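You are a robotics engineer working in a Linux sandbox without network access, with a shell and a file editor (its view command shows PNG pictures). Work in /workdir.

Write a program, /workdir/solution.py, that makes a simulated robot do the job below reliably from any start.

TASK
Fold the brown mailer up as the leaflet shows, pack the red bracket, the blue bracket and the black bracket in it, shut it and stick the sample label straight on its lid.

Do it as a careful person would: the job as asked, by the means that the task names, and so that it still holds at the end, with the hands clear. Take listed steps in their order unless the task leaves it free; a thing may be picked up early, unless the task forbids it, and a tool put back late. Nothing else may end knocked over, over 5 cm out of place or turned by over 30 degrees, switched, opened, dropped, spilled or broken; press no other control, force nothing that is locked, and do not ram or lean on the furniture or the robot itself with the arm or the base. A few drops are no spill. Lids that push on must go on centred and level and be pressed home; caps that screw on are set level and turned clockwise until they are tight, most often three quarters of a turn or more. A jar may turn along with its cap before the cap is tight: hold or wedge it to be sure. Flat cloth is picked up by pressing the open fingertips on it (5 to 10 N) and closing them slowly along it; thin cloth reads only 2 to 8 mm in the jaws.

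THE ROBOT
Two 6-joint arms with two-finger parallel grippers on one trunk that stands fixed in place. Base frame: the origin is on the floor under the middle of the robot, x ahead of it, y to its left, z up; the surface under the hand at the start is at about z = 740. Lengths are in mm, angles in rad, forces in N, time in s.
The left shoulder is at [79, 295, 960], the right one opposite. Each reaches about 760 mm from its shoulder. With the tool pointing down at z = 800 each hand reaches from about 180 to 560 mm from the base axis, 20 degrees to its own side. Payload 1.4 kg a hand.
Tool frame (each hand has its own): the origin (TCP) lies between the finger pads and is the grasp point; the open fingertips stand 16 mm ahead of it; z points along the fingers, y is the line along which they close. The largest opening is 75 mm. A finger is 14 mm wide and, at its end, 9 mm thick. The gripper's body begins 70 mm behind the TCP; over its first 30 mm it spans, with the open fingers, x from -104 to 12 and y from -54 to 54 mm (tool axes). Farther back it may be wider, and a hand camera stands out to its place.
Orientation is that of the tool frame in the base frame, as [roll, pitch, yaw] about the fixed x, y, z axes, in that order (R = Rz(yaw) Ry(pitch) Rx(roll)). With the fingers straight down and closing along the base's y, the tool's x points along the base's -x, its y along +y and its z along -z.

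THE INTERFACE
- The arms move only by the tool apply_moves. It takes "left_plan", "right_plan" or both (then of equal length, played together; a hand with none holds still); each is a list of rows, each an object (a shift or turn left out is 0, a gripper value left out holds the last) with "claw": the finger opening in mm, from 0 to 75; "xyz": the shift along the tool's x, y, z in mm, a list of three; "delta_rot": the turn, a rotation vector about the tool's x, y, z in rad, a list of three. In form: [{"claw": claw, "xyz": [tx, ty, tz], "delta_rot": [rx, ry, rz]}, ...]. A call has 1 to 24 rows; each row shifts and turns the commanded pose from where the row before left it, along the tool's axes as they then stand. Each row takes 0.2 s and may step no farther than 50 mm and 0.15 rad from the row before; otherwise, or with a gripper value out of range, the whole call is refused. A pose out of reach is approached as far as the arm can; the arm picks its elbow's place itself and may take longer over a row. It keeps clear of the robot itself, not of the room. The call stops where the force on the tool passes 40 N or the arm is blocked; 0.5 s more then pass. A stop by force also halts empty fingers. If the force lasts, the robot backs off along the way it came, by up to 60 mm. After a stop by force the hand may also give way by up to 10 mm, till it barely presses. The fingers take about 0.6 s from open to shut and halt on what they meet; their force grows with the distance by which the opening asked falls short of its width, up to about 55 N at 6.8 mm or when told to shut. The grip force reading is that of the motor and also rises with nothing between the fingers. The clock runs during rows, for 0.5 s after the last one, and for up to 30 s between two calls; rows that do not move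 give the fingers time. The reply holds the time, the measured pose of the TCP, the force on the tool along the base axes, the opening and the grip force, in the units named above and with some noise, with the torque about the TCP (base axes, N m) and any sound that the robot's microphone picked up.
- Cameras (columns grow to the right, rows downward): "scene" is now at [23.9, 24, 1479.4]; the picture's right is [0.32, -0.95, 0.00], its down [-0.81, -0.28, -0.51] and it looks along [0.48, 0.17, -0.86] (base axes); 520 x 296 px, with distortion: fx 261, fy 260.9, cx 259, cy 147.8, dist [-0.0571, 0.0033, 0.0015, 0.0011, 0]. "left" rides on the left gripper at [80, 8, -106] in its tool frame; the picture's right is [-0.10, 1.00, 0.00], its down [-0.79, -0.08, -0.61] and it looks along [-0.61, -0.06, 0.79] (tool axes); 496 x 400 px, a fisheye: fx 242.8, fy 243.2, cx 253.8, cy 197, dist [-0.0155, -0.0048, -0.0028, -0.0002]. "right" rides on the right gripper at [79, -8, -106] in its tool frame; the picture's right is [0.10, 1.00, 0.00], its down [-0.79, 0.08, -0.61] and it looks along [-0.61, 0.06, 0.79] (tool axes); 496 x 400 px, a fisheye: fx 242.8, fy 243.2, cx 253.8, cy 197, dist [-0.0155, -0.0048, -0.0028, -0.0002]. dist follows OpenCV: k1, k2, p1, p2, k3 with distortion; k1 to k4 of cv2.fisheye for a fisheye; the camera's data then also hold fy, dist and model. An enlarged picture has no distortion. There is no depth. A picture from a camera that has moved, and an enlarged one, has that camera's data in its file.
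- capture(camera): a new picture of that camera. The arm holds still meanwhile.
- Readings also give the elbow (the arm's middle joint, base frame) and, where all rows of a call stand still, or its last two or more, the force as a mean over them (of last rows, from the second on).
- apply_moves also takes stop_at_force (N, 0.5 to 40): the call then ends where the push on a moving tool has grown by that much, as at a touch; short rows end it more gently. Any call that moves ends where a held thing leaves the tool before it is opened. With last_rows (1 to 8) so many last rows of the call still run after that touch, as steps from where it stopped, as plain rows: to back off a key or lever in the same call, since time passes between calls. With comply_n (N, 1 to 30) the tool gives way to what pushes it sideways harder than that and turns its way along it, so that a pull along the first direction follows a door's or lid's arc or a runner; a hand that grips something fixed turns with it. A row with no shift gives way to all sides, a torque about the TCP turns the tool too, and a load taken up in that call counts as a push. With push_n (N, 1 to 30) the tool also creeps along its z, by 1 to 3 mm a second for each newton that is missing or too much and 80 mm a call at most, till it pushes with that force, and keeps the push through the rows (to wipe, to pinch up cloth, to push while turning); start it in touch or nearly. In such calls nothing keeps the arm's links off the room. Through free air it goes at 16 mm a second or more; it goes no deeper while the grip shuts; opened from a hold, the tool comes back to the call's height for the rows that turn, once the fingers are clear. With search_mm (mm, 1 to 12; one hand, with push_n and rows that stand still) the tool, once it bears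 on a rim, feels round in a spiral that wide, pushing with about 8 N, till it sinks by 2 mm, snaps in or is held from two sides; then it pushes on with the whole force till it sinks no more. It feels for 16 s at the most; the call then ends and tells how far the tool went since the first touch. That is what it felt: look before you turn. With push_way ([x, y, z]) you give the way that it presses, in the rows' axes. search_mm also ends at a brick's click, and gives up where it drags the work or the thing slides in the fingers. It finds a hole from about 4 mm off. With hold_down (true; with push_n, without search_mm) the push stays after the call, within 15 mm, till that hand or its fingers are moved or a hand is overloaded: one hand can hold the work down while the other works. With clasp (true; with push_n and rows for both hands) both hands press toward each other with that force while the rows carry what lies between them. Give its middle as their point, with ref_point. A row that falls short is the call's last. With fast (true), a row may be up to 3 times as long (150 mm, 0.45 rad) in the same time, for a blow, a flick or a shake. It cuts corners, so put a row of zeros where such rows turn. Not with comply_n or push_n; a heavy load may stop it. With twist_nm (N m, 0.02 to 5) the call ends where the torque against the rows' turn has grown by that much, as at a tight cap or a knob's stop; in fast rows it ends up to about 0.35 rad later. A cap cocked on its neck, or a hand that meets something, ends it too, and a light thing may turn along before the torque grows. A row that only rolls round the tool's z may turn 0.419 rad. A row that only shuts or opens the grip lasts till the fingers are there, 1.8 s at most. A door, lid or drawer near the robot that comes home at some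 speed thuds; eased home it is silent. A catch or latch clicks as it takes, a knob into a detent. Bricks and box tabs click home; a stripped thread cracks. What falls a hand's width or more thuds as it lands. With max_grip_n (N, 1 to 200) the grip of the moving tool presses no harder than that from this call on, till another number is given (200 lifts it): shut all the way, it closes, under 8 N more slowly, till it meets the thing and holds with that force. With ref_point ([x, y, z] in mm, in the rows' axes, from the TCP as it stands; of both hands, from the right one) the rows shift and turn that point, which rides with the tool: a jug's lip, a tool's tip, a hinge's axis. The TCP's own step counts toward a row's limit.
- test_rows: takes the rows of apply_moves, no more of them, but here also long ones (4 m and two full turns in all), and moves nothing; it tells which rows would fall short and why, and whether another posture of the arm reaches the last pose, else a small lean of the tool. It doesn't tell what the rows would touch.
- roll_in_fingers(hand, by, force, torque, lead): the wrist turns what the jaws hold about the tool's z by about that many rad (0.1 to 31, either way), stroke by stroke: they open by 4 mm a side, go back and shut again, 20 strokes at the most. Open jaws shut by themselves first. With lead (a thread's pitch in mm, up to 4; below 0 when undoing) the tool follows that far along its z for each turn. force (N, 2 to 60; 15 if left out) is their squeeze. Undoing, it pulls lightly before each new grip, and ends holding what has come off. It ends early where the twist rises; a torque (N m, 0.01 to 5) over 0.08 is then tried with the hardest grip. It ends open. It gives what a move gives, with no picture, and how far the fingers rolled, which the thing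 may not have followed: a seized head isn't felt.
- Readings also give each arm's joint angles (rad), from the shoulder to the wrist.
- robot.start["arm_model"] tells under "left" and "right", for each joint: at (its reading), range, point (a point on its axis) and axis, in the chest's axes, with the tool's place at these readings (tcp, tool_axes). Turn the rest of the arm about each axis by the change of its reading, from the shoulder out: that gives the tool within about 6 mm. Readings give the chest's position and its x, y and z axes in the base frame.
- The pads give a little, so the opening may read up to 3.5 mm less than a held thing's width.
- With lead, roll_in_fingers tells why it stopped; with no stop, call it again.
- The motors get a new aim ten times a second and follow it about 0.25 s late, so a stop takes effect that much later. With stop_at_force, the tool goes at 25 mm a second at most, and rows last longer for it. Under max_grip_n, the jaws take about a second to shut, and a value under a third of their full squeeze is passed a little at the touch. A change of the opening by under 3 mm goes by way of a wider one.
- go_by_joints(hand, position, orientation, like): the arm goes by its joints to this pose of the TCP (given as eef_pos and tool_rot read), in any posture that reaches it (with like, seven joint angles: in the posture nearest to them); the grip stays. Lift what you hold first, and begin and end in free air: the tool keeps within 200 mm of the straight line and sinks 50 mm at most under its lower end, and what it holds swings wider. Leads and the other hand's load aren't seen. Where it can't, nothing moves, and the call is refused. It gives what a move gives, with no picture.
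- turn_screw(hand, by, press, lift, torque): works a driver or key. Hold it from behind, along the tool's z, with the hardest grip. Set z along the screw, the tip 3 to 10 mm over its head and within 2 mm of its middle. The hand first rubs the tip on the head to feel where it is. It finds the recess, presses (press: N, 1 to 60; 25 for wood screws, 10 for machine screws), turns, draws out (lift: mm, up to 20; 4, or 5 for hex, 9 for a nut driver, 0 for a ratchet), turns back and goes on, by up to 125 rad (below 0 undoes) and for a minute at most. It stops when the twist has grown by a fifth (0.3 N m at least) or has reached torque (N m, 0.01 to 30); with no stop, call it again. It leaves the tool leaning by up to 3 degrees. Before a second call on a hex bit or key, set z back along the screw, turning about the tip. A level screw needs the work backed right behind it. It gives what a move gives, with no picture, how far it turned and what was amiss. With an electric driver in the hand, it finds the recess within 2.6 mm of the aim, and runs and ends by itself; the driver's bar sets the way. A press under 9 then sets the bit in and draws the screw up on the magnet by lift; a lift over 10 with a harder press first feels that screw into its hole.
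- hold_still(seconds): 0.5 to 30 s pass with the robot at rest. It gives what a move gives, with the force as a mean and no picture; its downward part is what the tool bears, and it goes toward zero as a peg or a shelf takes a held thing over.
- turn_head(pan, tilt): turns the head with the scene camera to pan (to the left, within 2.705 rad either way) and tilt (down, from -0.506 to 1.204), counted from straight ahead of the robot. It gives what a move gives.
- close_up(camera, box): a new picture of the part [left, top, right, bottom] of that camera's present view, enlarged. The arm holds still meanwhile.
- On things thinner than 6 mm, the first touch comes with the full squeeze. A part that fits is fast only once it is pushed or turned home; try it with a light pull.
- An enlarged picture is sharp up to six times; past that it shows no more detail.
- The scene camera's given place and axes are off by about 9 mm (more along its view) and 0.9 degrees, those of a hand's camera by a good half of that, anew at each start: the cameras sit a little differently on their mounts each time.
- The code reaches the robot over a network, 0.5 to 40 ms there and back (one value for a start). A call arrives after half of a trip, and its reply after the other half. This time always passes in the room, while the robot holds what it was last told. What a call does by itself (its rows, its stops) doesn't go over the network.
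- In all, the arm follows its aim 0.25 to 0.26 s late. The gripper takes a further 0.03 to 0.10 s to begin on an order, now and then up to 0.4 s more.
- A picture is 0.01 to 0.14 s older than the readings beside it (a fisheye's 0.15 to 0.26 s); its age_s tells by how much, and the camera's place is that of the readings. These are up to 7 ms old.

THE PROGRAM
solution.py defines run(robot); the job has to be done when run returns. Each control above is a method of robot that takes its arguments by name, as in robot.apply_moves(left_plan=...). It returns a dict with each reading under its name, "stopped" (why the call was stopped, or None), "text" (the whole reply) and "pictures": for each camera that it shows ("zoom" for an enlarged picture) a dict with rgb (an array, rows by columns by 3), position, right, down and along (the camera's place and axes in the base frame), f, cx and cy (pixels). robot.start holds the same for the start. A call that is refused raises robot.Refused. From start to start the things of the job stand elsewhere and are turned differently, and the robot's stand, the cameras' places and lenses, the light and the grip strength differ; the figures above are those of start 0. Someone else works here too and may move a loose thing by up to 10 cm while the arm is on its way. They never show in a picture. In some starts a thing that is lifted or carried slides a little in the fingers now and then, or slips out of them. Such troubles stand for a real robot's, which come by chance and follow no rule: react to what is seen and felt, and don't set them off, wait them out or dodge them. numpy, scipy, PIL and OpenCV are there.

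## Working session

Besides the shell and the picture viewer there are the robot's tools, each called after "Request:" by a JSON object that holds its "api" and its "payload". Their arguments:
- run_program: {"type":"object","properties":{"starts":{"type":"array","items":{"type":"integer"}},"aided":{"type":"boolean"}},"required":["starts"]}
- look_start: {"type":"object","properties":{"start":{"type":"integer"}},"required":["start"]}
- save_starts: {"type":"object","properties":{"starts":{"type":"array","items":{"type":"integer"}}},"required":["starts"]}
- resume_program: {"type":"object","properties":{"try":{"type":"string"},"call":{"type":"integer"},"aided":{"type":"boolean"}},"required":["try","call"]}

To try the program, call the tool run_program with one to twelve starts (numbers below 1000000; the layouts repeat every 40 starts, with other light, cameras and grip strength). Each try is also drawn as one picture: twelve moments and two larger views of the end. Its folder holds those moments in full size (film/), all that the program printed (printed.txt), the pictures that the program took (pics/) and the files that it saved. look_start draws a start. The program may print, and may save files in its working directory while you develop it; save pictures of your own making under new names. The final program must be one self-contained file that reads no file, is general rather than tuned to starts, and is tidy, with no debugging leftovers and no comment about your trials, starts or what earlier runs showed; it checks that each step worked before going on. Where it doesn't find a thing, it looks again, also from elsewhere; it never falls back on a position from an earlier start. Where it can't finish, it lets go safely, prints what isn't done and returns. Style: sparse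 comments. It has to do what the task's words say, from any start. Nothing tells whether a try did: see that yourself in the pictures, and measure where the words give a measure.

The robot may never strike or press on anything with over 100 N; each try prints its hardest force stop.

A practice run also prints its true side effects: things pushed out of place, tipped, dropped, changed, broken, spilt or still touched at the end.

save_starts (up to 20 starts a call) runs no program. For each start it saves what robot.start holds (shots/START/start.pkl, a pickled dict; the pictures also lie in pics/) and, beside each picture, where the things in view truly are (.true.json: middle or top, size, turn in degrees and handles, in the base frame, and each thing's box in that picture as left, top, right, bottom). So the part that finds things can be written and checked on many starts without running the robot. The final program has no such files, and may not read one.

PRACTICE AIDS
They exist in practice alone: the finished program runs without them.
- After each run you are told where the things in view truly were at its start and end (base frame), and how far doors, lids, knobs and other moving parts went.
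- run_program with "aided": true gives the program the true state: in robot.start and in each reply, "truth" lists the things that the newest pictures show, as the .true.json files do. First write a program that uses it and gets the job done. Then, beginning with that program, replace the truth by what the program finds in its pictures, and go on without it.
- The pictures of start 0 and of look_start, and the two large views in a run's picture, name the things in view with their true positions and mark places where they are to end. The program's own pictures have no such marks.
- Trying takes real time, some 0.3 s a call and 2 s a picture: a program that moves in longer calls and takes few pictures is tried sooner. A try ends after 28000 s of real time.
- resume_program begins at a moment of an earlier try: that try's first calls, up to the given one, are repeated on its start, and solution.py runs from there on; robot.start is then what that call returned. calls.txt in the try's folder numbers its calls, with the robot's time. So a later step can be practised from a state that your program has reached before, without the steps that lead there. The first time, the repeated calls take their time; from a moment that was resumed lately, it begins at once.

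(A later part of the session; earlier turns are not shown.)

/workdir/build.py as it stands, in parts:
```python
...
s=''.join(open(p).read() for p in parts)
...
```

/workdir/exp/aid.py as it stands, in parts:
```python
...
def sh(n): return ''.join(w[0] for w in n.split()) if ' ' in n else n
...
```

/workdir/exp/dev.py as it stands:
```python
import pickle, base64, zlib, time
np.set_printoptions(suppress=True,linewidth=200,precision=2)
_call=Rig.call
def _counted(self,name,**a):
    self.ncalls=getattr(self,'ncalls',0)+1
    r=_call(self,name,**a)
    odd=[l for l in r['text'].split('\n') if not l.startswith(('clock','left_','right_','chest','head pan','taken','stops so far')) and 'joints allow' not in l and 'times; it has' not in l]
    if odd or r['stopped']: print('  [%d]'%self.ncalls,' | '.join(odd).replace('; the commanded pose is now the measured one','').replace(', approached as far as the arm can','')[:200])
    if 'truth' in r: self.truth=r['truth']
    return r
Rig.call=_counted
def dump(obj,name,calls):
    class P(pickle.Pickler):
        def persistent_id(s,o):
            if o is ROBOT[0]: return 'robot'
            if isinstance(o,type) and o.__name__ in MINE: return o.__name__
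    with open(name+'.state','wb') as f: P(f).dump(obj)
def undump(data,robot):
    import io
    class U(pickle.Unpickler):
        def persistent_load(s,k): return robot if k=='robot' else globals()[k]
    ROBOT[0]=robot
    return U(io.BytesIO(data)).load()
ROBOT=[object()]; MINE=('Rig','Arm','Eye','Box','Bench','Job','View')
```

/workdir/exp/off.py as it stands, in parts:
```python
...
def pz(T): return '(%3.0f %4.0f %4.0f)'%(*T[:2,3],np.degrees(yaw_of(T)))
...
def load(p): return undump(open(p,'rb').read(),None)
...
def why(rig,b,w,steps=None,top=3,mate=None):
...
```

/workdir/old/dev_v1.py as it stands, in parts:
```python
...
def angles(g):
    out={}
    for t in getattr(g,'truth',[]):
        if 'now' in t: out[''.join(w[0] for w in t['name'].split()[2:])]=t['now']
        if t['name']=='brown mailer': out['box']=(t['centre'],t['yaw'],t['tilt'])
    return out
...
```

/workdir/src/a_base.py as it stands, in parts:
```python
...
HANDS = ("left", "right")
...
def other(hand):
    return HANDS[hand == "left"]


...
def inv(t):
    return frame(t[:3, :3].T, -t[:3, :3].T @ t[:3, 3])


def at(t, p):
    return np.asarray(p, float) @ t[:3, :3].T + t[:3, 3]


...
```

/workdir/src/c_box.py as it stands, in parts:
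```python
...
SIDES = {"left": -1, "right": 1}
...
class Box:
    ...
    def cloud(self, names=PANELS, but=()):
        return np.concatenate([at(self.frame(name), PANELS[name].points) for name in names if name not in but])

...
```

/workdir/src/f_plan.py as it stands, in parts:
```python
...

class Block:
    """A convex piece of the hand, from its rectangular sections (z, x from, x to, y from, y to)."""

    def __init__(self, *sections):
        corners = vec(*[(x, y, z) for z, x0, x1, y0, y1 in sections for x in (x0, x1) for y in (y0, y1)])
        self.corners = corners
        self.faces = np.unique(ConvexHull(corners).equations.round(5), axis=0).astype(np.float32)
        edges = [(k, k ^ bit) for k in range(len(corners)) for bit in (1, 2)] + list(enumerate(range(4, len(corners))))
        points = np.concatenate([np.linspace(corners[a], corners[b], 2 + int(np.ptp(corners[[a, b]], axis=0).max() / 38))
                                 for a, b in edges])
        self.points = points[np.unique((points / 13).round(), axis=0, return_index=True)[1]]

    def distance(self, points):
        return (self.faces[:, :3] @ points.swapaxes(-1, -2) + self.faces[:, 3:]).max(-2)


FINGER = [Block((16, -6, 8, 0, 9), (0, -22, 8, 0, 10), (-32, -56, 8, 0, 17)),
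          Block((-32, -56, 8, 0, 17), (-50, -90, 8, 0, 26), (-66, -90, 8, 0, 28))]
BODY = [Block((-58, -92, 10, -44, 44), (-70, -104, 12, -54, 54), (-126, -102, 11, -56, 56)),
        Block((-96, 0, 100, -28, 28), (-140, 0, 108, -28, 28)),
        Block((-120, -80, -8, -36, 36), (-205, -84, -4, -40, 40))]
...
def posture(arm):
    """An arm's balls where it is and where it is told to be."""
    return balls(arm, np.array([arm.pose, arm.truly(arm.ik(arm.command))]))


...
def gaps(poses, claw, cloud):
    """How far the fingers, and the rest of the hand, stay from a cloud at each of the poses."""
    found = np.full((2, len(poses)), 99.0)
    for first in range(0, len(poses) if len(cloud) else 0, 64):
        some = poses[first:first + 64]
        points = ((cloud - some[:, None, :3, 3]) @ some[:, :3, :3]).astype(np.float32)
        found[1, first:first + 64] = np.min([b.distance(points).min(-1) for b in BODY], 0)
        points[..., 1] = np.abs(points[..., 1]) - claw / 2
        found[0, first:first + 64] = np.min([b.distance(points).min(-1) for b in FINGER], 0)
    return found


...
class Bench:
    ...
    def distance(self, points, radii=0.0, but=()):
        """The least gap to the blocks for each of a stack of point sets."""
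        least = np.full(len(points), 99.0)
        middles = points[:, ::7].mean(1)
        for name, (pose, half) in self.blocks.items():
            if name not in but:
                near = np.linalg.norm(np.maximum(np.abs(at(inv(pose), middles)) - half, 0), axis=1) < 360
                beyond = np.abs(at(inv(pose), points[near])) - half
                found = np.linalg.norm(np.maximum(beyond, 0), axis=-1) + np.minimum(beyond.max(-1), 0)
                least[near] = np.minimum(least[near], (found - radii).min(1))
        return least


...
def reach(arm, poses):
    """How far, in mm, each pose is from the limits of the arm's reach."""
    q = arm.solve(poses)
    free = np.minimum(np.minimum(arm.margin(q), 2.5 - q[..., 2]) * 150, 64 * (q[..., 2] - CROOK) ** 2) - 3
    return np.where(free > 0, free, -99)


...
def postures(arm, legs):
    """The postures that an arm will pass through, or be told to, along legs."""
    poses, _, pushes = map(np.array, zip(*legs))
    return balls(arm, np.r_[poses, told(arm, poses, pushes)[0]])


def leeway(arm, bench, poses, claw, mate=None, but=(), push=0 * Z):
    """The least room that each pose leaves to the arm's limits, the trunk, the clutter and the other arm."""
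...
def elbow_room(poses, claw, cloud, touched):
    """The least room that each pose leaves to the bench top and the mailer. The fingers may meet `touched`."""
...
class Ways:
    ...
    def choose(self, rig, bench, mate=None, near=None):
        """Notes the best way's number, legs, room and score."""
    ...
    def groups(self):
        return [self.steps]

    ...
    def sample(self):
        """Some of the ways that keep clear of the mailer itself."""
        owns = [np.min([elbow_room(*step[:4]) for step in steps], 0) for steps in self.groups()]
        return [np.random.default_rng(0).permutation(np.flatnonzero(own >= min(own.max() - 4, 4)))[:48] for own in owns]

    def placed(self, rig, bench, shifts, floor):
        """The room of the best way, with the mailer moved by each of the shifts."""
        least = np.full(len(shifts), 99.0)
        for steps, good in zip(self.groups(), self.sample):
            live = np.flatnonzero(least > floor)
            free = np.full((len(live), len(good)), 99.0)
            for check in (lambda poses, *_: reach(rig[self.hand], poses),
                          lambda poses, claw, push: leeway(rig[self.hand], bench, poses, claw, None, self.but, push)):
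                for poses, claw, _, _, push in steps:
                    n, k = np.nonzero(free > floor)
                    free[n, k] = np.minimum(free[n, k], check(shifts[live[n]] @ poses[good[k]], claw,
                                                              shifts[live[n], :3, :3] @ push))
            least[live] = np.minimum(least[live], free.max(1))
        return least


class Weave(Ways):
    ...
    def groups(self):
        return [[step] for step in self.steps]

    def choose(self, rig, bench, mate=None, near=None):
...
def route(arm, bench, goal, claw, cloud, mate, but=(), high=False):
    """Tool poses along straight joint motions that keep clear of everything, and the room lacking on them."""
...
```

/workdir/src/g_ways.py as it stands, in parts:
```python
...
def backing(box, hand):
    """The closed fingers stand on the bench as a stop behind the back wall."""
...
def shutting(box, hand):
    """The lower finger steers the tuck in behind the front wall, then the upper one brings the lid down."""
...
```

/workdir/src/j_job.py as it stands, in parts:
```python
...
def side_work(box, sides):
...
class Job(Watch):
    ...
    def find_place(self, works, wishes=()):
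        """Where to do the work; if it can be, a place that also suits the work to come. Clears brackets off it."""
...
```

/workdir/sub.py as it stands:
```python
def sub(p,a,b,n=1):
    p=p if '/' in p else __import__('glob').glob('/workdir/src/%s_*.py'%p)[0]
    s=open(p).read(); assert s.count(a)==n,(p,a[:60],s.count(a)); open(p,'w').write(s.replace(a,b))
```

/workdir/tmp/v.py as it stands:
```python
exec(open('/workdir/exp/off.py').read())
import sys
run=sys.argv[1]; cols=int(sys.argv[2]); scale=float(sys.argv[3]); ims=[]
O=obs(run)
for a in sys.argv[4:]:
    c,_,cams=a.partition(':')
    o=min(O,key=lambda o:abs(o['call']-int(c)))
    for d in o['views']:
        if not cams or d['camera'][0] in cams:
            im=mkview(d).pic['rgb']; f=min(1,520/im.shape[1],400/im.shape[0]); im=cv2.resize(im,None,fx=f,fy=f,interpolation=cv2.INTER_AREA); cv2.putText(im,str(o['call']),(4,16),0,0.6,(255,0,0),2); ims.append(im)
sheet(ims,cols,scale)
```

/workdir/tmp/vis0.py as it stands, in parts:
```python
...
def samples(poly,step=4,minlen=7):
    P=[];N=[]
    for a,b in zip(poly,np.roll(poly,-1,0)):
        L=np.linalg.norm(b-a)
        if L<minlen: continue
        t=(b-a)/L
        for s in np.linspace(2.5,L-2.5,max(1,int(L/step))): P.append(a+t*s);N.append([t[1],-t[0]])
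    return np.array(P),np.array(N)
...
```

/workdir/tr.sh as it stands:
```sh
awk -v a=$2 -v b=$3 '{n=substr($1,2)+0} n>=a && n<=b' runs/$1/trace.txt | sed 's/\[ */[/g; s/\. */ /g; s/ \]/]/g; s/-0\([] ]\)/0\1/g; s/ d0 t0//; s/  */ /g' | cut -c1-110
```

```bash
cd /workdir; bash tr.sh 127_start2 466 484; echo; bash tr.sh 127_start38 466 498; grep -n "" runs/127_start2/calls.txt | sed -n '468,476p' | cut -c1-250; python3 tmp/v.py 127_start2 3 0.9 468:s 475:s 475:l; echo; bash tr.sh 127_start16 400 412;  bash tr.sh 127_start12 450 458
```

```text
#470 m l [-24 -2 32] err [14 18 15] [5 -5 -1] w35 8/36 g0 F11 
#471 m l [-22 -1 31] err [8 19 23] [3 -4 1] w35 8/36 g0 F18 
#472 m l [-48 -5 15] err [-18 15 7] [2 4 3] w35 6/36 g0 F31 
#477 m r [139 -93 11] err [12 -4 -6] [-1 -2 0] w0 0/0 g44 F1 
#479 m r [78 -30 5] err [12 -2 -5] [-1 0 1] w0 0/0 g43 F8 
#480 w r [77 -30 6] err [11 -2 -4] [-1 -1 1] w0 0/0 g43 F7 
#481 m r [131 -42 62] err [4 -1 -5] [0 -1 0] w0 0/0 g44 F3 

#469 m l [-80 -19 17] err [-2 1 1] [0 0 1] w36 1/36 g0 F2 
#470 m l [-77 -18 15] err [-7 2 8] [0 1 1] w36 1/36 g0 F9 
#471 m l [-80 -21 8] err [-10 -1 0] [0 4 -1] w35 7/36 g0 F24 
#479 m r [135 -87 14] err [4 -2 -4] [0 -1 0] w0 0/0 g39 F1 
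#481 m r [67 -31 9] err [1 -4 -3] [-1 0 1] w0 0/0 g39 F4 
#482 w r [67 -31 9] err [1 -4 -3] [-1 0 1] w0 0/0 g40 F2 
#483 m r [133 -30 67] err [2 1 -2] [0 -1 0] w0 0/0 g40 F4 
#491 m r [134 88 25] err [6 3 6] [1 0 0] w0 0/0 g39 F3 
#493 m r [66 30 10] err [-1 4 -1] [0 0 -1] w0 0/0 g39 F9 
#494 w r [66 31 9] err [-1 4 -1] [0 0 -1] w0 0/0 g40 F4 
#495 m r [113 1 58] err [-3 -5 -14] [-2 0 -1] w0 0/0 g40 F14 
468:468 834.3 s capture
469:469 836.6 s apply_moves
470:470 838.1 s apply_moves
471:471 839.3 s apply_moves
472:472 841.1 s apply_moves
473:473 848.5 s apply_moves
474:474 848.5 s close_up
475:475 848.6 s capture
476:476 851.7 s apply_moves

#407 m r [37 -5 17] err [0 0 0] [0 0 0] w35 4/36 g0 F3 
#408 m r [30 -3 8] err [0 2 1] [0 0 0] w35 4/36 g0 F7 
#409 m r [35 -4 3] err [5 1 -4] [0 -1 0] w35 6/36 g0 F17 
#454 m r [38 -6 16] err [1 -1 -1] [0 0 0] w35 8/36 g0 F3 
#455 m r [30 -4 8] err [0 1 1] [0 0 0] w35 8/36 g0 F5 
#456 m r [33 -5 2] err [3 0 -5] [0 -1 0] w35 8/36 g0 F16 
```

View /workdir/tmp/m.png

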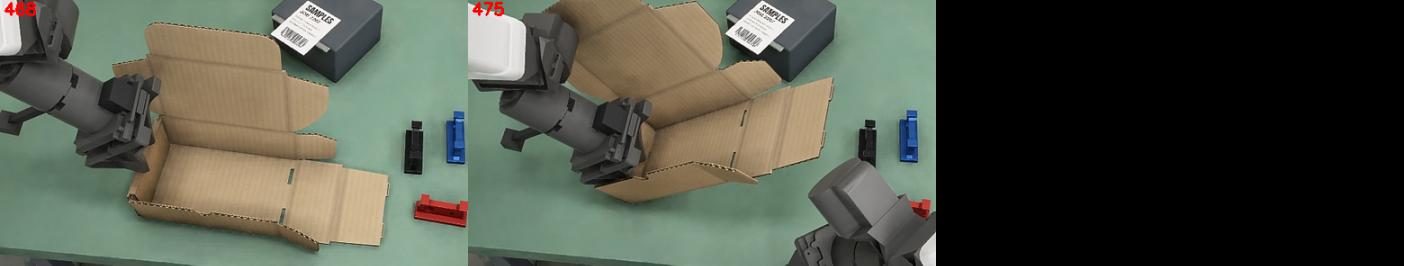

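```bash
cd /workdir; cat exp/off.py; cat tmp/t2.py | head -30; ls runs/127_start16 runs/127_start12 | tr '\n' ' '
```

```text
import glob,base64,zlib,types,pickle,time
for _p in sorted(glob.glob('/workdir/src/[a-y]_*.py')): exec(open(_p).read())
np.set_printoptions(suppress=True,linewidth=200,precision=2)
LAY=pickle.load(open('/workdir/tmp/lay.pkl','rb')); EDGE=pickle.load(open('/workdir/tmp/edge.pkl','rb'))
def layout(n,brackets=False):
    rig=Rig(types.SimpleNamespace(start=pickle.load(open('/workdir/shots/%d/start.pkl'%n,'rb'))))
    L,E=LAY[n],EDGE[n]; P=lambda t,z=TABLE: flat(*t['centre'][:2],rad(t['yaw']),z)
    b=Bench(); b.front=E['front']; lab=P(L['sample label'],815)
    b.put('feeder',lab,(-60,60),(-18,102),(-75,2)); b.put('label',lab,(-32,32),(-42,40),(-8,8))
    t=E['tray']; b.put('tray',np.eye(4),t[:2],t[2:],(700,782))
    b.put('wall',np.eye(4),(0,1200),(t[3]+850,1500),(600,1600)); b.put('leaflet',np.eye(4),(b.front+425,1500),(-900,900),(600,1600))
    B={c:P(L[c+' bracket']) for c in ('red','blue','black')}
    if brackets:
        for c,p in B.items(): b.put(c,p,(-12,12),(-33,33),(0,36))
    return rig,b,Box(P(L['brown mailer'])),B,lab
def pz(T): return '(%3.0f %4.0f %4.0f)'%(*T[:2,3],np.degrees(yaw_of(T)))
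exec(open('/workdir/exp/dev.py').read())
def load(p): return undump(open(p,'rb').read(),None)
def sheet(ims,cols,scale=1,name='tmp/m.png'):
    h=max(i.shape[0] for i in ims); w=max(i.shape[1] for i in ims); o=np.zeros((h*-(-len(ims)//cols),w*cols,3),np.uint8)
    for k,i in enumerate(ims): o[k//cols*h:k//cols*h+i.shape[0],k%cols*w:k%cols*w+i.shape[1]]=i
    cv2.imwrite('/workdir/'+name,cv2.resize(o[...,::-1],None,fx=scale,fy=scale,interpolation=cv2.INTER_AREA))
def asview(g,pic,cam='scene'):
    e=g.eyes[cam]; v=View(e.corrected(pic),camera_pose(pic)@nudge(e.error),e.tone); v.raw=pic; v.camera=cam; return v
def why(rig,b,w,steps=None,top=3,mate=None):
    steps=steps or w.steps; arm=rig[w.hand]; out={}
    for poses,claw,cloud,touched,_ in steps:
        q=arm.solve(poses); bl=balls(arm,poses); hp=spread(poses,hand_points(claw))
        d={'reach':reach(arm,poses),'trunk':(trunk_gap(bl)-RADII).min(1),'own':elbow_room(poses,claw,cloud,touched)}
        for n in b.blocks:
            if n in w.but: continue
            o=Bench(); o.blocks={n:b.blocks[n]}; d[n]=np.minimum(o.distance(hp,4),np.nan_to_num(o.distance(np.nan_to_num(bl[:,LINKS]),RADII[LINKS]+4)))
        if mate is not None: d['mate']=apart(bl,mate)-22
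        for k,v in d.items(): out[k]=np.minimum(out.get(k,99),np.nan_to_num(v,nan=-99))
    tot=np.min(list(out.values()),0)
    print('   reachable',(out['reach']>0).sum(),'of',len(tot))
    for k in np.argsort(-tot)[:top]:
        p=steps[min(1,len(steps)-1)][0][k]
        print('   ',k,{n:int(v[k]) for n,v in out.items() if v[k]<10},'z',p[:3,2].round(2),'x',p[:3,0].round(2))
exec(open('/workdir/exp/aid.py').read().split('_look=Watch.look')[0])
def obs(run):
    out=[]
    with open('/workdir/runs/%s/obs.pkl'%run,'rb') as f:
        while True:
            try: out.append(pickle.load(f))
            except EOFError: return out
def mkview(d):
    pic=dict(d['pic'],rgb=cv2.imdecode(np.frombuffer(d['png'],np.uint8),1)[...,::-1].copy()); v=View(pic,d['cam'],d['tone']); v.robot=d['robot']; v.camera=d['camera']; v.truth=d['truth']; return v
exec(open('/workdir/exp/off.py').read())
import sys
def mkjob(n,brackets=False):
    rig,b,box,B,lab=layout(n,brackets); j=Job.__new__(Job); j.rig,j.bench,j.box,j.label=rig,b,box,lab; j.brackets=B if brackets else {}; j.doubt={}
    j.packed, j.locked, j.shunned, j.labelled = [], [], [], False; j.tabs=dict.fromkeys(SIDES,0)
    for h in HANDS:
        a=rig[h]; a.q=a.solve(home_pose(a)); a.command=a.fk(a.q); a.forget()
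    return j
if __name__=='__main__':
  for n in map(int,sys.argv[1:]):
    j=mkjob(n); t=time.time(); s='%2d e%d '%(n,j.bench.front); R=lambda w,p: j.rate(j.bench,[w],p[None],-12)[0]
    j.box=j.box.bent({'front':25}); f,bk=front_work(j.box),back_work(j.box); p=j.find_place([f],[bk]); s+='F%s %.0f %.0f'%(pz(p),R(f,p),R(bk,p))
    j.box=Box(p,{'front':52}); w=sweeping(j.box,'left'); m=j.postures(w); pin=j.choose([wall_pin(j.box,'right')],m); w2=j.choose([sweeping(j.box,'left')],j.postures(pin) if 0 else balls(j.rig['right'],np.r_[[pin.legs[1][0]],told(j.rig['right'],pin.legs[1][0][None],-18*Z[None])[0]]))
    s+=' [%.0f %.0f]'%(pin.room,w2.room)
    j.box=Box(p,{'front':84}); bk=back_work(j.box); p=j.find_place([bk]); s+=' B%s %.0f'%(pz(p),R(bk,p))
    j.box=Box(p,{'front':84,'back':84}); ws=[side_work(j.box,[x]) for x in SIDES]; p=j.find_place([side_work(j.box,list(SIDES))],ws); s+=' S%s %.0f %.0f'%(pz(p),R(ws[0],p),R(ws[1],p))
    print(s,'%.0fs'%(time.time()-t),flush=True)
runs/127_start12: calls.txt film film.png log.txt obs.pkl pics printed.txt s102.state s135.state s155.state s187.state s215.state s259.state s310.state s435.state s537.state s556.state s573.state s589.state s691.state s703.state s715.state s80.state solution.py trace.txt  runs/127_start16: calls.txt film film.png log.txt obs.pkl pics printed.txt s107.state s127.state s151.state s173.state s198.state s251.state s387.state s491.state s529.state s548.state s567.state s587.state s635.state s734.state s744.state s81.state solution.py trace.txt 
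```

```bash
cd /workdir; cat > tmp/t3.py <<'E'
exec(open('/workdir/exp/off.py').read())
import sys
for run,st in (('127_start16',734),('127_start12',691),('127_start12',703)):
    j=load('runs/%s/s%d.state'%(run,st)); print(run,pz(j.box.pose),{sh(k):round(v) for k,v in j.box.angles.items() if k in('lid','tuck','back','front')},j.bench.front,list(j.bench.blocks))
    for h in HANDS:
        w=shutting(j.box,h); w.choose(j.rig,j.bench); m=j.postures(shutting(j.box,h)); b=backing(j.box,other(h)); b.choose(j.rig,j.bench); r0=b.room; b.choose(j.rig,j.bench,m)
        print(' lead',h,'shut room %.0f'%w.room,'backing %.0f with mate %.0f'%(r0,b.room))
        why(j.rig,j.bench,b,mate=m,top=2)
        a=j.rig[other(h)]; p,room=route(a,j.bench,b.legs[0][0],0,j.box.cloud(),posture(j.rig[h])); print('   route',room)
        w.choose(j.rig,j.bench,postures(a,b.legs)); print('   shut with mate %.0f'%w.room)
        p,room=route(j.rig[h],j.bench,w.legs[0][0],42,j.box.cloud(),postures(a,b.legs[1:])); print('   route',room)
E
OMP_NUM_THREADS=1 python3 tmp/t3.py; python3 tmp/v.py 127_start16 3 0.9 734:s 734:l 734:r; ls runs/127_start16/film
```

```text
127_start16 (435 -108 -89) {'front': 86, 'back': 84, 'lid': 26, 'tuck': 53} 350.0 ['left wall', 'back wall', 'leaflet 0', 'leaflet 2', 'tray', 'fixtures', 'feeder', 'label']
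 lead left shut room 30 backing 0 with mate 0
   reachable 562 of 1413
    1246 {'own': 0} z [-0.01  0.71 -0.71] x [-0.97  0.17  0.18]
    1094 {'reach': 3, 'own': 0} z [-0.22  0.36 -0.91] x [-0.22  0.89  0.41]
   route -2.323902130126953
   shut with mate 30
   route 9.0
 lead right shut room 36 backing 0 with mate 0
   reachable 440 of 1413
    1262 {'reach': 4, 'own': 0} z [ 0.01 -0.71 -0.71] x [-0.96 -0.19  0.18]
    1273 {'own': -1} z [ 0.01 -0.79 -0.62] x [-0.96 -0.17  0.2 ]
   route -3.2448111018912513
   shut with mate 35
   route 0.8658825208478653
127_start12 (406 -66 -97) {'front': 85, 'back': 84, 'lid': 22, 'tuck': 52} 282.0 ['left wall', 'back wall', 'leaflet 0', 'tray', 'fixtures', 'feeder', 'label']
 lead left shut room 31 backing -1 with mate -1
   reachable 680 of 1413
    1094 {'own': 0, 'label': 0} z [-0.17  0.39 -0.91] x [-0.11  0.91  0.41]
    1403 {'own': 0, 'label': 8} z [-0.1   0.7  -0.71] x [-0.41 -0.68 -0.61]
   route -1.2687301635742188
   shut with mate 24
   route 5.331993103027344
 lead right shut room 40 backing 0 with mate 0
   reachable 502 of 1413
    1262 {'own': 0} z [-0.08 -0.7  -0.71] x [-0.98 -0.07  0.18]
    1251 {'own': 0} z [-0.07 -0.57 -0.82] x [-0.98 -0.1   0.15]
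   route 9.0
   shut with mate 32
   route 1.8024406433105469
127_start12 (406 -66 -97) {'front': 85, 'back': 84, 'lid': 22, 'tuck': 52} 282.0 ['left wall', 'back wall', 'leaflet 0', 'tray', 'fixtures', 'feeder', 'label']
 lead left shut room 31 backing -1 with mate -1
   reachable 680 of 1413
    1094 {'own': 0, 'label': 0} z [-0.17  0.39 -0.91] x [-0.11  0.91  0.41]
    1403 {'own': 0, 'label': 8} z [-0.1   0.7  -0.71] x [-0.41 -0.68 -0.61]
   route -1.2687301635742188
   shut with mate 24
   route 5.331993103027344
 lead right shut room 40 backing 0 with mate 0
   reachable 502 of 1413
    1262 {'own': 0} z [-0.08 -0.7  -0.71] x [-0.98 -0.07  0.18]
    1251 {'own': 0} z [-0.07 -0.57 -0.82] x [-0.98 -0.1   0.15]
   route 9.0
   shut with mate 32
   route 1.8024406433105469
00_0s.png
01_56s.png
02_112s.png
03_188s.png
04_380s.png
05_451s.png
06_605s.png
07_819s.png
08_1065s.png
09_1071s.png
10_1256s.png
11_1276s.png
```

View /workdir/runs/127_start16/film.png

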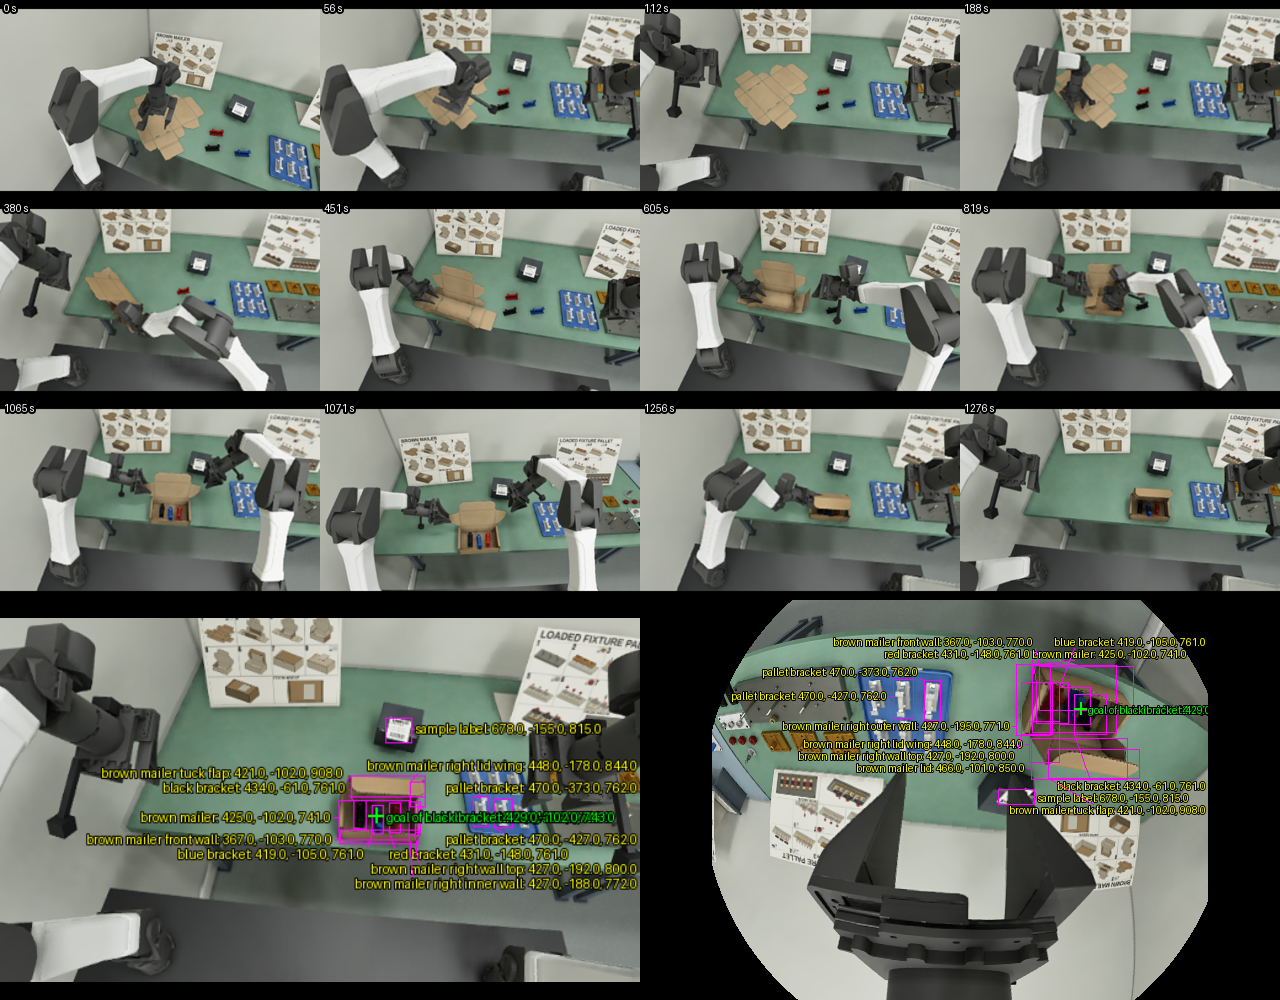

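```bash
cd /workdir; cat > tmp/t3.py <<'E'
exec(open('/workdir/exp/off.py').read())
import cProfile,pstats
j=load('runs/127_start38/s294.state')
def f():
    sides=list(SIDES); p=j.find_place([side_work(j.box,sides)],[side_work(j.box,[s]) for s in sides]); print(pz(p))
cProfile.run('f()','tmp/prof'); s=pstats.Stats('tmp/prof'); s.sort_stats('cumtime').print_stats(22)
E
OMP_NUM_THREADS=1 python3 tmp/t3.py | cut -c1-130 | grep -v '^$'; cat exp/dev.py | head -60; cat build.py
```

```text
(440 130 -90)
Mon Dec 21 22:20:44 2026    tmp/prof
         3844757 function calls (3843959 primitive calls) in 47.604 seconds
   Ordered by: cumulative time
   List reduced from 249 to 22 due to restriction <22>
   ncalls  tottime  percall  cumtime  percall filename:lineno(function)
        1    0.000    0.000   47.604   47.604 {built-in method builtins.exec}
        1    0.000    0.000   47.604   47.604 <string>:1(<module>)
        1    0.001    0.001   47.604   47.604 /workdir/tmp/t3.py:4(f)
        1    0.000    0.000   47.246   47.246 <string>:277(find_place)
        2    0.001    0.000   47.246   23.623 <string>:253(search)
       11    0.002    0.000   47.234    4.294 <string>:242(rate)
       36    0.009    0.000   47.231    1.312 <string>:283(rate_places)
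      171    0.001    0.000   46.264    0.271 <string>:288(<lambda>)
      171    0.439    0.003   46.263    0.271 <string>:222(placed)
     1764    0.043    0.000   35.317    0.020 <string>:229(<lambda>)
     1764    0.172    0.000   35.272    0.020 <string>:151(leeway)
     3173    5.760    0.002   27.397    0.009 <string>:111(distance)
   230251   15.478    0.000   15.478    0.000 {method 'reduce' of 'numpy.ufunc' objects}
    55046    0.095    0.000   10.515    0.000 {method 'max' of 'numpy.ndarray' objects}
       24    0.007    0.000    8.865    0.369 <string>:216(sample)
      236    0.053    0.000    8.852    0.038 <string>:169(elbow_room)
      472    1.899    0.004    8.763    0.019 <string>:77(gaps)
    17760    4.944    0.000    6.277    0.000 <string>:17(distance)
    70954    4.943    0.000    4.982    0.000 <string>:71(at)
import pickle, base64, zlib, time
np.set_printoptions(suppress=True,linewidth=200,precision=2)
_call=Rig.call
def _counted(self,name,**a):
    self.ncalls=getattr(self,'ncalls',0)+1
    r=_call(self,name,**a)
    odd=[l for l in r['text'].split('\n') if not l.startswith(('clock','left_','right_','chest','head pan','taken','stops so far')) and 'joints allow' not in l and 'times; it has' not in l]
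    if odd or r['stopped']: print('  [%d]'%self.ncalls,' | '.join(odd).replace('; the commanded pose is now the measured one','').replace(', approached as far as the arm can','')[:200])
    if 'truth' in r: self.truth=r['truth']
    return r
Rig.call=_counted
def dump(obj,name,calls):
    class P(pickle.Pickler):
        def persistent_id(s,o):
            if o is ROBOT[0]: return 'robot'
            if isinstance(o,type) and o.__name__ in MINE: return o.__name__
    with open(name+'.state','wb') as f: P(f).dump(obj)
def undump(data,robot):
    import io
    class U(pickle.Unpickler):
        def persistent_load(s,k): return robot if k=='robot' else globals()[k]
    ROBOT[0]=robot
    return U(io.BytesIO(data)).load()
ROBOT=[object()]; MINE=('Rig','Arm','Eye','Box','Bench','Job','View')
import sys,glob,base64,zlib
parts=sorted(glob.glob('src/[a-y]_*.py'))
s=''.join(open(p).read() for p in parts)
for extra in sys.argv[1:]:
    if extra.endswith('.state'): s+='\nSTATE=globals().get("STATE",[])+[%r]\n'%base64.b64encode(zlib.compress(open(extra,'rb').read())).decode()
    else: s+='\n\n'+open(extra).read()
open('solution.py','w').write(s)
compile(s,'solution.py','exec')
```

```bash
cd /workdir; mkdir -p keep/src_127; cp src/* keep/src_127/; cat sub.py; cat > tmp/e.py <<'E'
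from sub import sub
sub('f','''    def distance(self, points):
        return (self.faces[:, :3] @ points.swapaxes(-1, -2) + self.faces[:, 3:]).max(-2)
''','''    def distance(self, points):
        """The least gap to each of a stack of clouds, given as (x, y, z) by clouds by points."""
        low, high = self.corners.min(0) - AMPLE, self.corners.max(0) + AMPLE
        near = np.logical_and.reduce([(p > a) & (p < b) for p, a, b in zip(points, np.float32(low), np.float32(high))])
        found = np.full(near.shape, AMPLE, np.float32)
        found[near] = (self.faces[:, :3] @ points[:, near] + self.faces[:, 3:]).max(0)
        return found.min(1)
''')
sub('f','''class Block:''','''AMPLE = 28  # gaps are not told apart beyond this


class Block:''')
sub('f','''    found = np.full((2, len(poses)), 99.0)
    for first in range(0, len(poses) if len(cloud) else 0, 64):
        some = poses[first:first + 64]
        points = ((cloud - some[:, None, :3, 3]) @ some[:, :3, :3]).astype(np.float32)
        found[1, first:first + 64] = np.min([b.distance(points).min(-1) for b in BODY], 0)
        points[..., 1] = np.abs(points[..., 1]) - claw / 2
        found[0, first:first + 64] = np.min([b.distance(points).min(-1) for b in FINGER], 0)
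    return found
''','''    found, cloud = np.full((2, len(poses)), 99.0), np.float32(np.c_[cloud, np.ones(len(cloud))].T)
    for first in range(0, len(poses) if cloud.size else 0, 64):
        points = np.float32(np.linalg.inv(poses[first:first + 64])[:, :3].swapaxes(0, 1)) @ cloud
        found[1, first:first + 64] = np.min([b.distance(points) for b in BODY], 0)
        points[1] = np.abs(points[1]) - claw / 2
        found[0, first:first + 64] = np.min([b.distance(points) for b in FINGER], 0)
    return found
''')
sub('f','''        least = np.full(len(points), 99.0)
        middles = points[:, ::7].mean(1)
        for name, (pose, half) in self.blocks.items():
            if name not in but:
                near = np.linalg.norm(np.maximum(np.abs(at(inv(pose), middles)) - half, 0), axis=1) < 360
                beyond = np.abs(at(inv(pose), points[near])) - half
                found = np.linalg.norm(np.maximum(beyond, 0), axis=-1) + np.minimum(beyond.max(-1), 0)
                least[near] = np.minimum(least[near], (found - radii).min(1))
        return least
''','''        least, points = np.full(len(points), 50.0), np.ascontiguousarray(np.moveaxis(points, -1, 0), np.float32)
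        low, high = points.min(2).T - np.max(radii) - 50, points.max(2).T + np.max(radii) + 50
        for name, (pose, half) in self.blocks.items():
            extent = np.abs(pose[:3, :3]) @ half
            near = ((low < pose[:3, 3] + extent) & (high > pose[:3, 3] - extent)).all(1)
            if name not in but and near.any():
                local = np.tensordot(np.float32(pose[:3, :3].T), points[:, near] - np.float32(pose[:3, 3, None, None]), 1)
                beyond = np.abs(local) - np.float32(half[:, None, None])
                found = np.sqrt((np.maximum(beyond, 0) ** 2).sum(0)) + np.minimum(beyond.max(0), 0)
                least[near] = np.minimum(least[near], (found - radii).min(1))
        return least
''')
sub('f','''        owns = [np.min([elbow_room(*step[:4]) for step in steps], 0) for steps in self.groups()]
        return [np.random.default_rng(0).permutation(np.flatnonzero(own >= min(own.max() - 4, 4)))[:48] for own in owns]
''','''        samples = []
        for steps in self.groups():
            order, own = np.random.default_rng(0).permutation(len(steps[0][0])), np.zeros(0)
            while len(own) < len(order) and (own >= 4).sum() < 48:
                some = order[len(own):len(own) + 256]
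                own = np.r_[own, np.min([elbow_room(poses[some], *more[:3]) for poses, *more in steps], 0)]
            samples.append(order[:len(own)][own >= min(own.max() - 4, 4)][:48])
        return samples
''')
sub('f','''            live = np.flatnonzero(least > floor)
            free = np.full((len(live), len(good)), 99.0)
            for check in (lambda poses, *_: reach(rig[self.hand], poses),
                          lambda poses, claw, push: leeway(rig[self.hand], bench, poses, claw, None, self.but, push)):
                for poses, claw, _, _, push in steps:
                    n, k = np.nonzero(free > floor)
                    free[n, k] = np.minimum(free[n, k], check(shifts[live[n]] @ poses[good[k]], claw,
                                                              shifts[live[n], :3, :3] @ push))
            least[live] = np.minimum(least[live], free.max(1))
        return least
''','''            best = np.full(len(shifts), -99.0)
            for some in np.split(good, [6]):
                live = np.flatnonzero((least > floor) & (best < np.minimum(least, 18)))
                free = np.full((len(live), len(some)), 99.0)
                for check in (lambda poses, *_: reach(rig[self.hand], poses),
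                              lambda poses, claw, push: leeway(rig[self.hand], bench, poses, claw, None, self.but, push)):
                    for poses, claw, _, _, push in steps:
                        n, k = np.nonzero(free > np.maximum(best[live], floor)[:, None])
                        free[n, k] = np.minimum(free[n, k], check(shifts[live[n]] @ poses[some[k]], claw,
                                                                  shifts[live[n], :3, :3] @ push))
                best[live] = np.maximum(best[live], free.max(1, initial=-99))
            least = np.minimum(least, best)
        return least
''')
E
python3 tmp/e.py; OMP_NUM_THREADS=1 python3 tmp/t3.py | cut -c1-130 | grep -v '^$'
```

```text
def sub(p,a,b,n=1):
    p=p if '/' in p else __import__('glob').glob('/workdir/src/%s_*.py'%p)[0]
    s=open(p).read(); assert s.count(a)==n,(p,a[:60],s.count(a)); open(p,'w').write(s.replace(a,b))
(420 130 -90)
Mon Dec 21 22:23:43 2026    tmp/prof
         3488749 function calls (3487951 primitive calls) in 17.698 seconds
   Ordered by: cumulative time
   List reduced from 266 to 22 due to restriction <22>
   ncalls  tottime  percall  cumtime  percall filename:lineno(function)
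        1    0.000    0.000   17.698   17.698 {built-in method builtins.exec}
        1    0.000    0.000   17.698   17.698 <string>:1(<module>)
        1    0.003    0.003   17.698   17.698 /workdir/tmp/t3.py:4(f)
        1    0.000    0.000   17.363   17.363 <string>:277(find_place)
        2    0.001    0.001   17.363    8.681 <string>:253(search)
       11    0.002    0.000   17.348    1.577 <string>:242(rate)
       34    0.008    0.000   17.345    0.510 <string>:301(rate_places)
      145    0.001    0.000   17.010    0.117 <string>:306(<lambda>)
      145    0.502    0.003   17.009    0.117 <string>:237(placed)
     3068    0.016    0.000    9.490    0.003 <string>:246(<lambda>)
     3068    0.157    0.000    9.472    0.003 <string>:160(leeway)
     6136    0.227    0.000    4.612    0.001 <string>:139(reach)
       24    0.033    0.001    4.540    0.189 <string>:225(sample)
      414    0.056    0.000    4.478    0.011 <string>:178(elbow_room)
      828    0.251    0.000    4.378    0.005 <string>:85(gaps)
     6315    0.156    0.000    4.025    0.001 <string>:227(solve)
     7942    1.497    0.000    3.869    0.000 <string>:188(ik)
     9880    2.991    0.000    3.714    0.000 <string>:20(distance)
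     2932    1.297    0.000    2.475    0.001 <string>:118(distance)
     3068    0.009    0.000    2.367    0.001 <string>:245(<lambda>)
     1627    0.391    0.000    2.346    0.001 <string>:57(balls)
```

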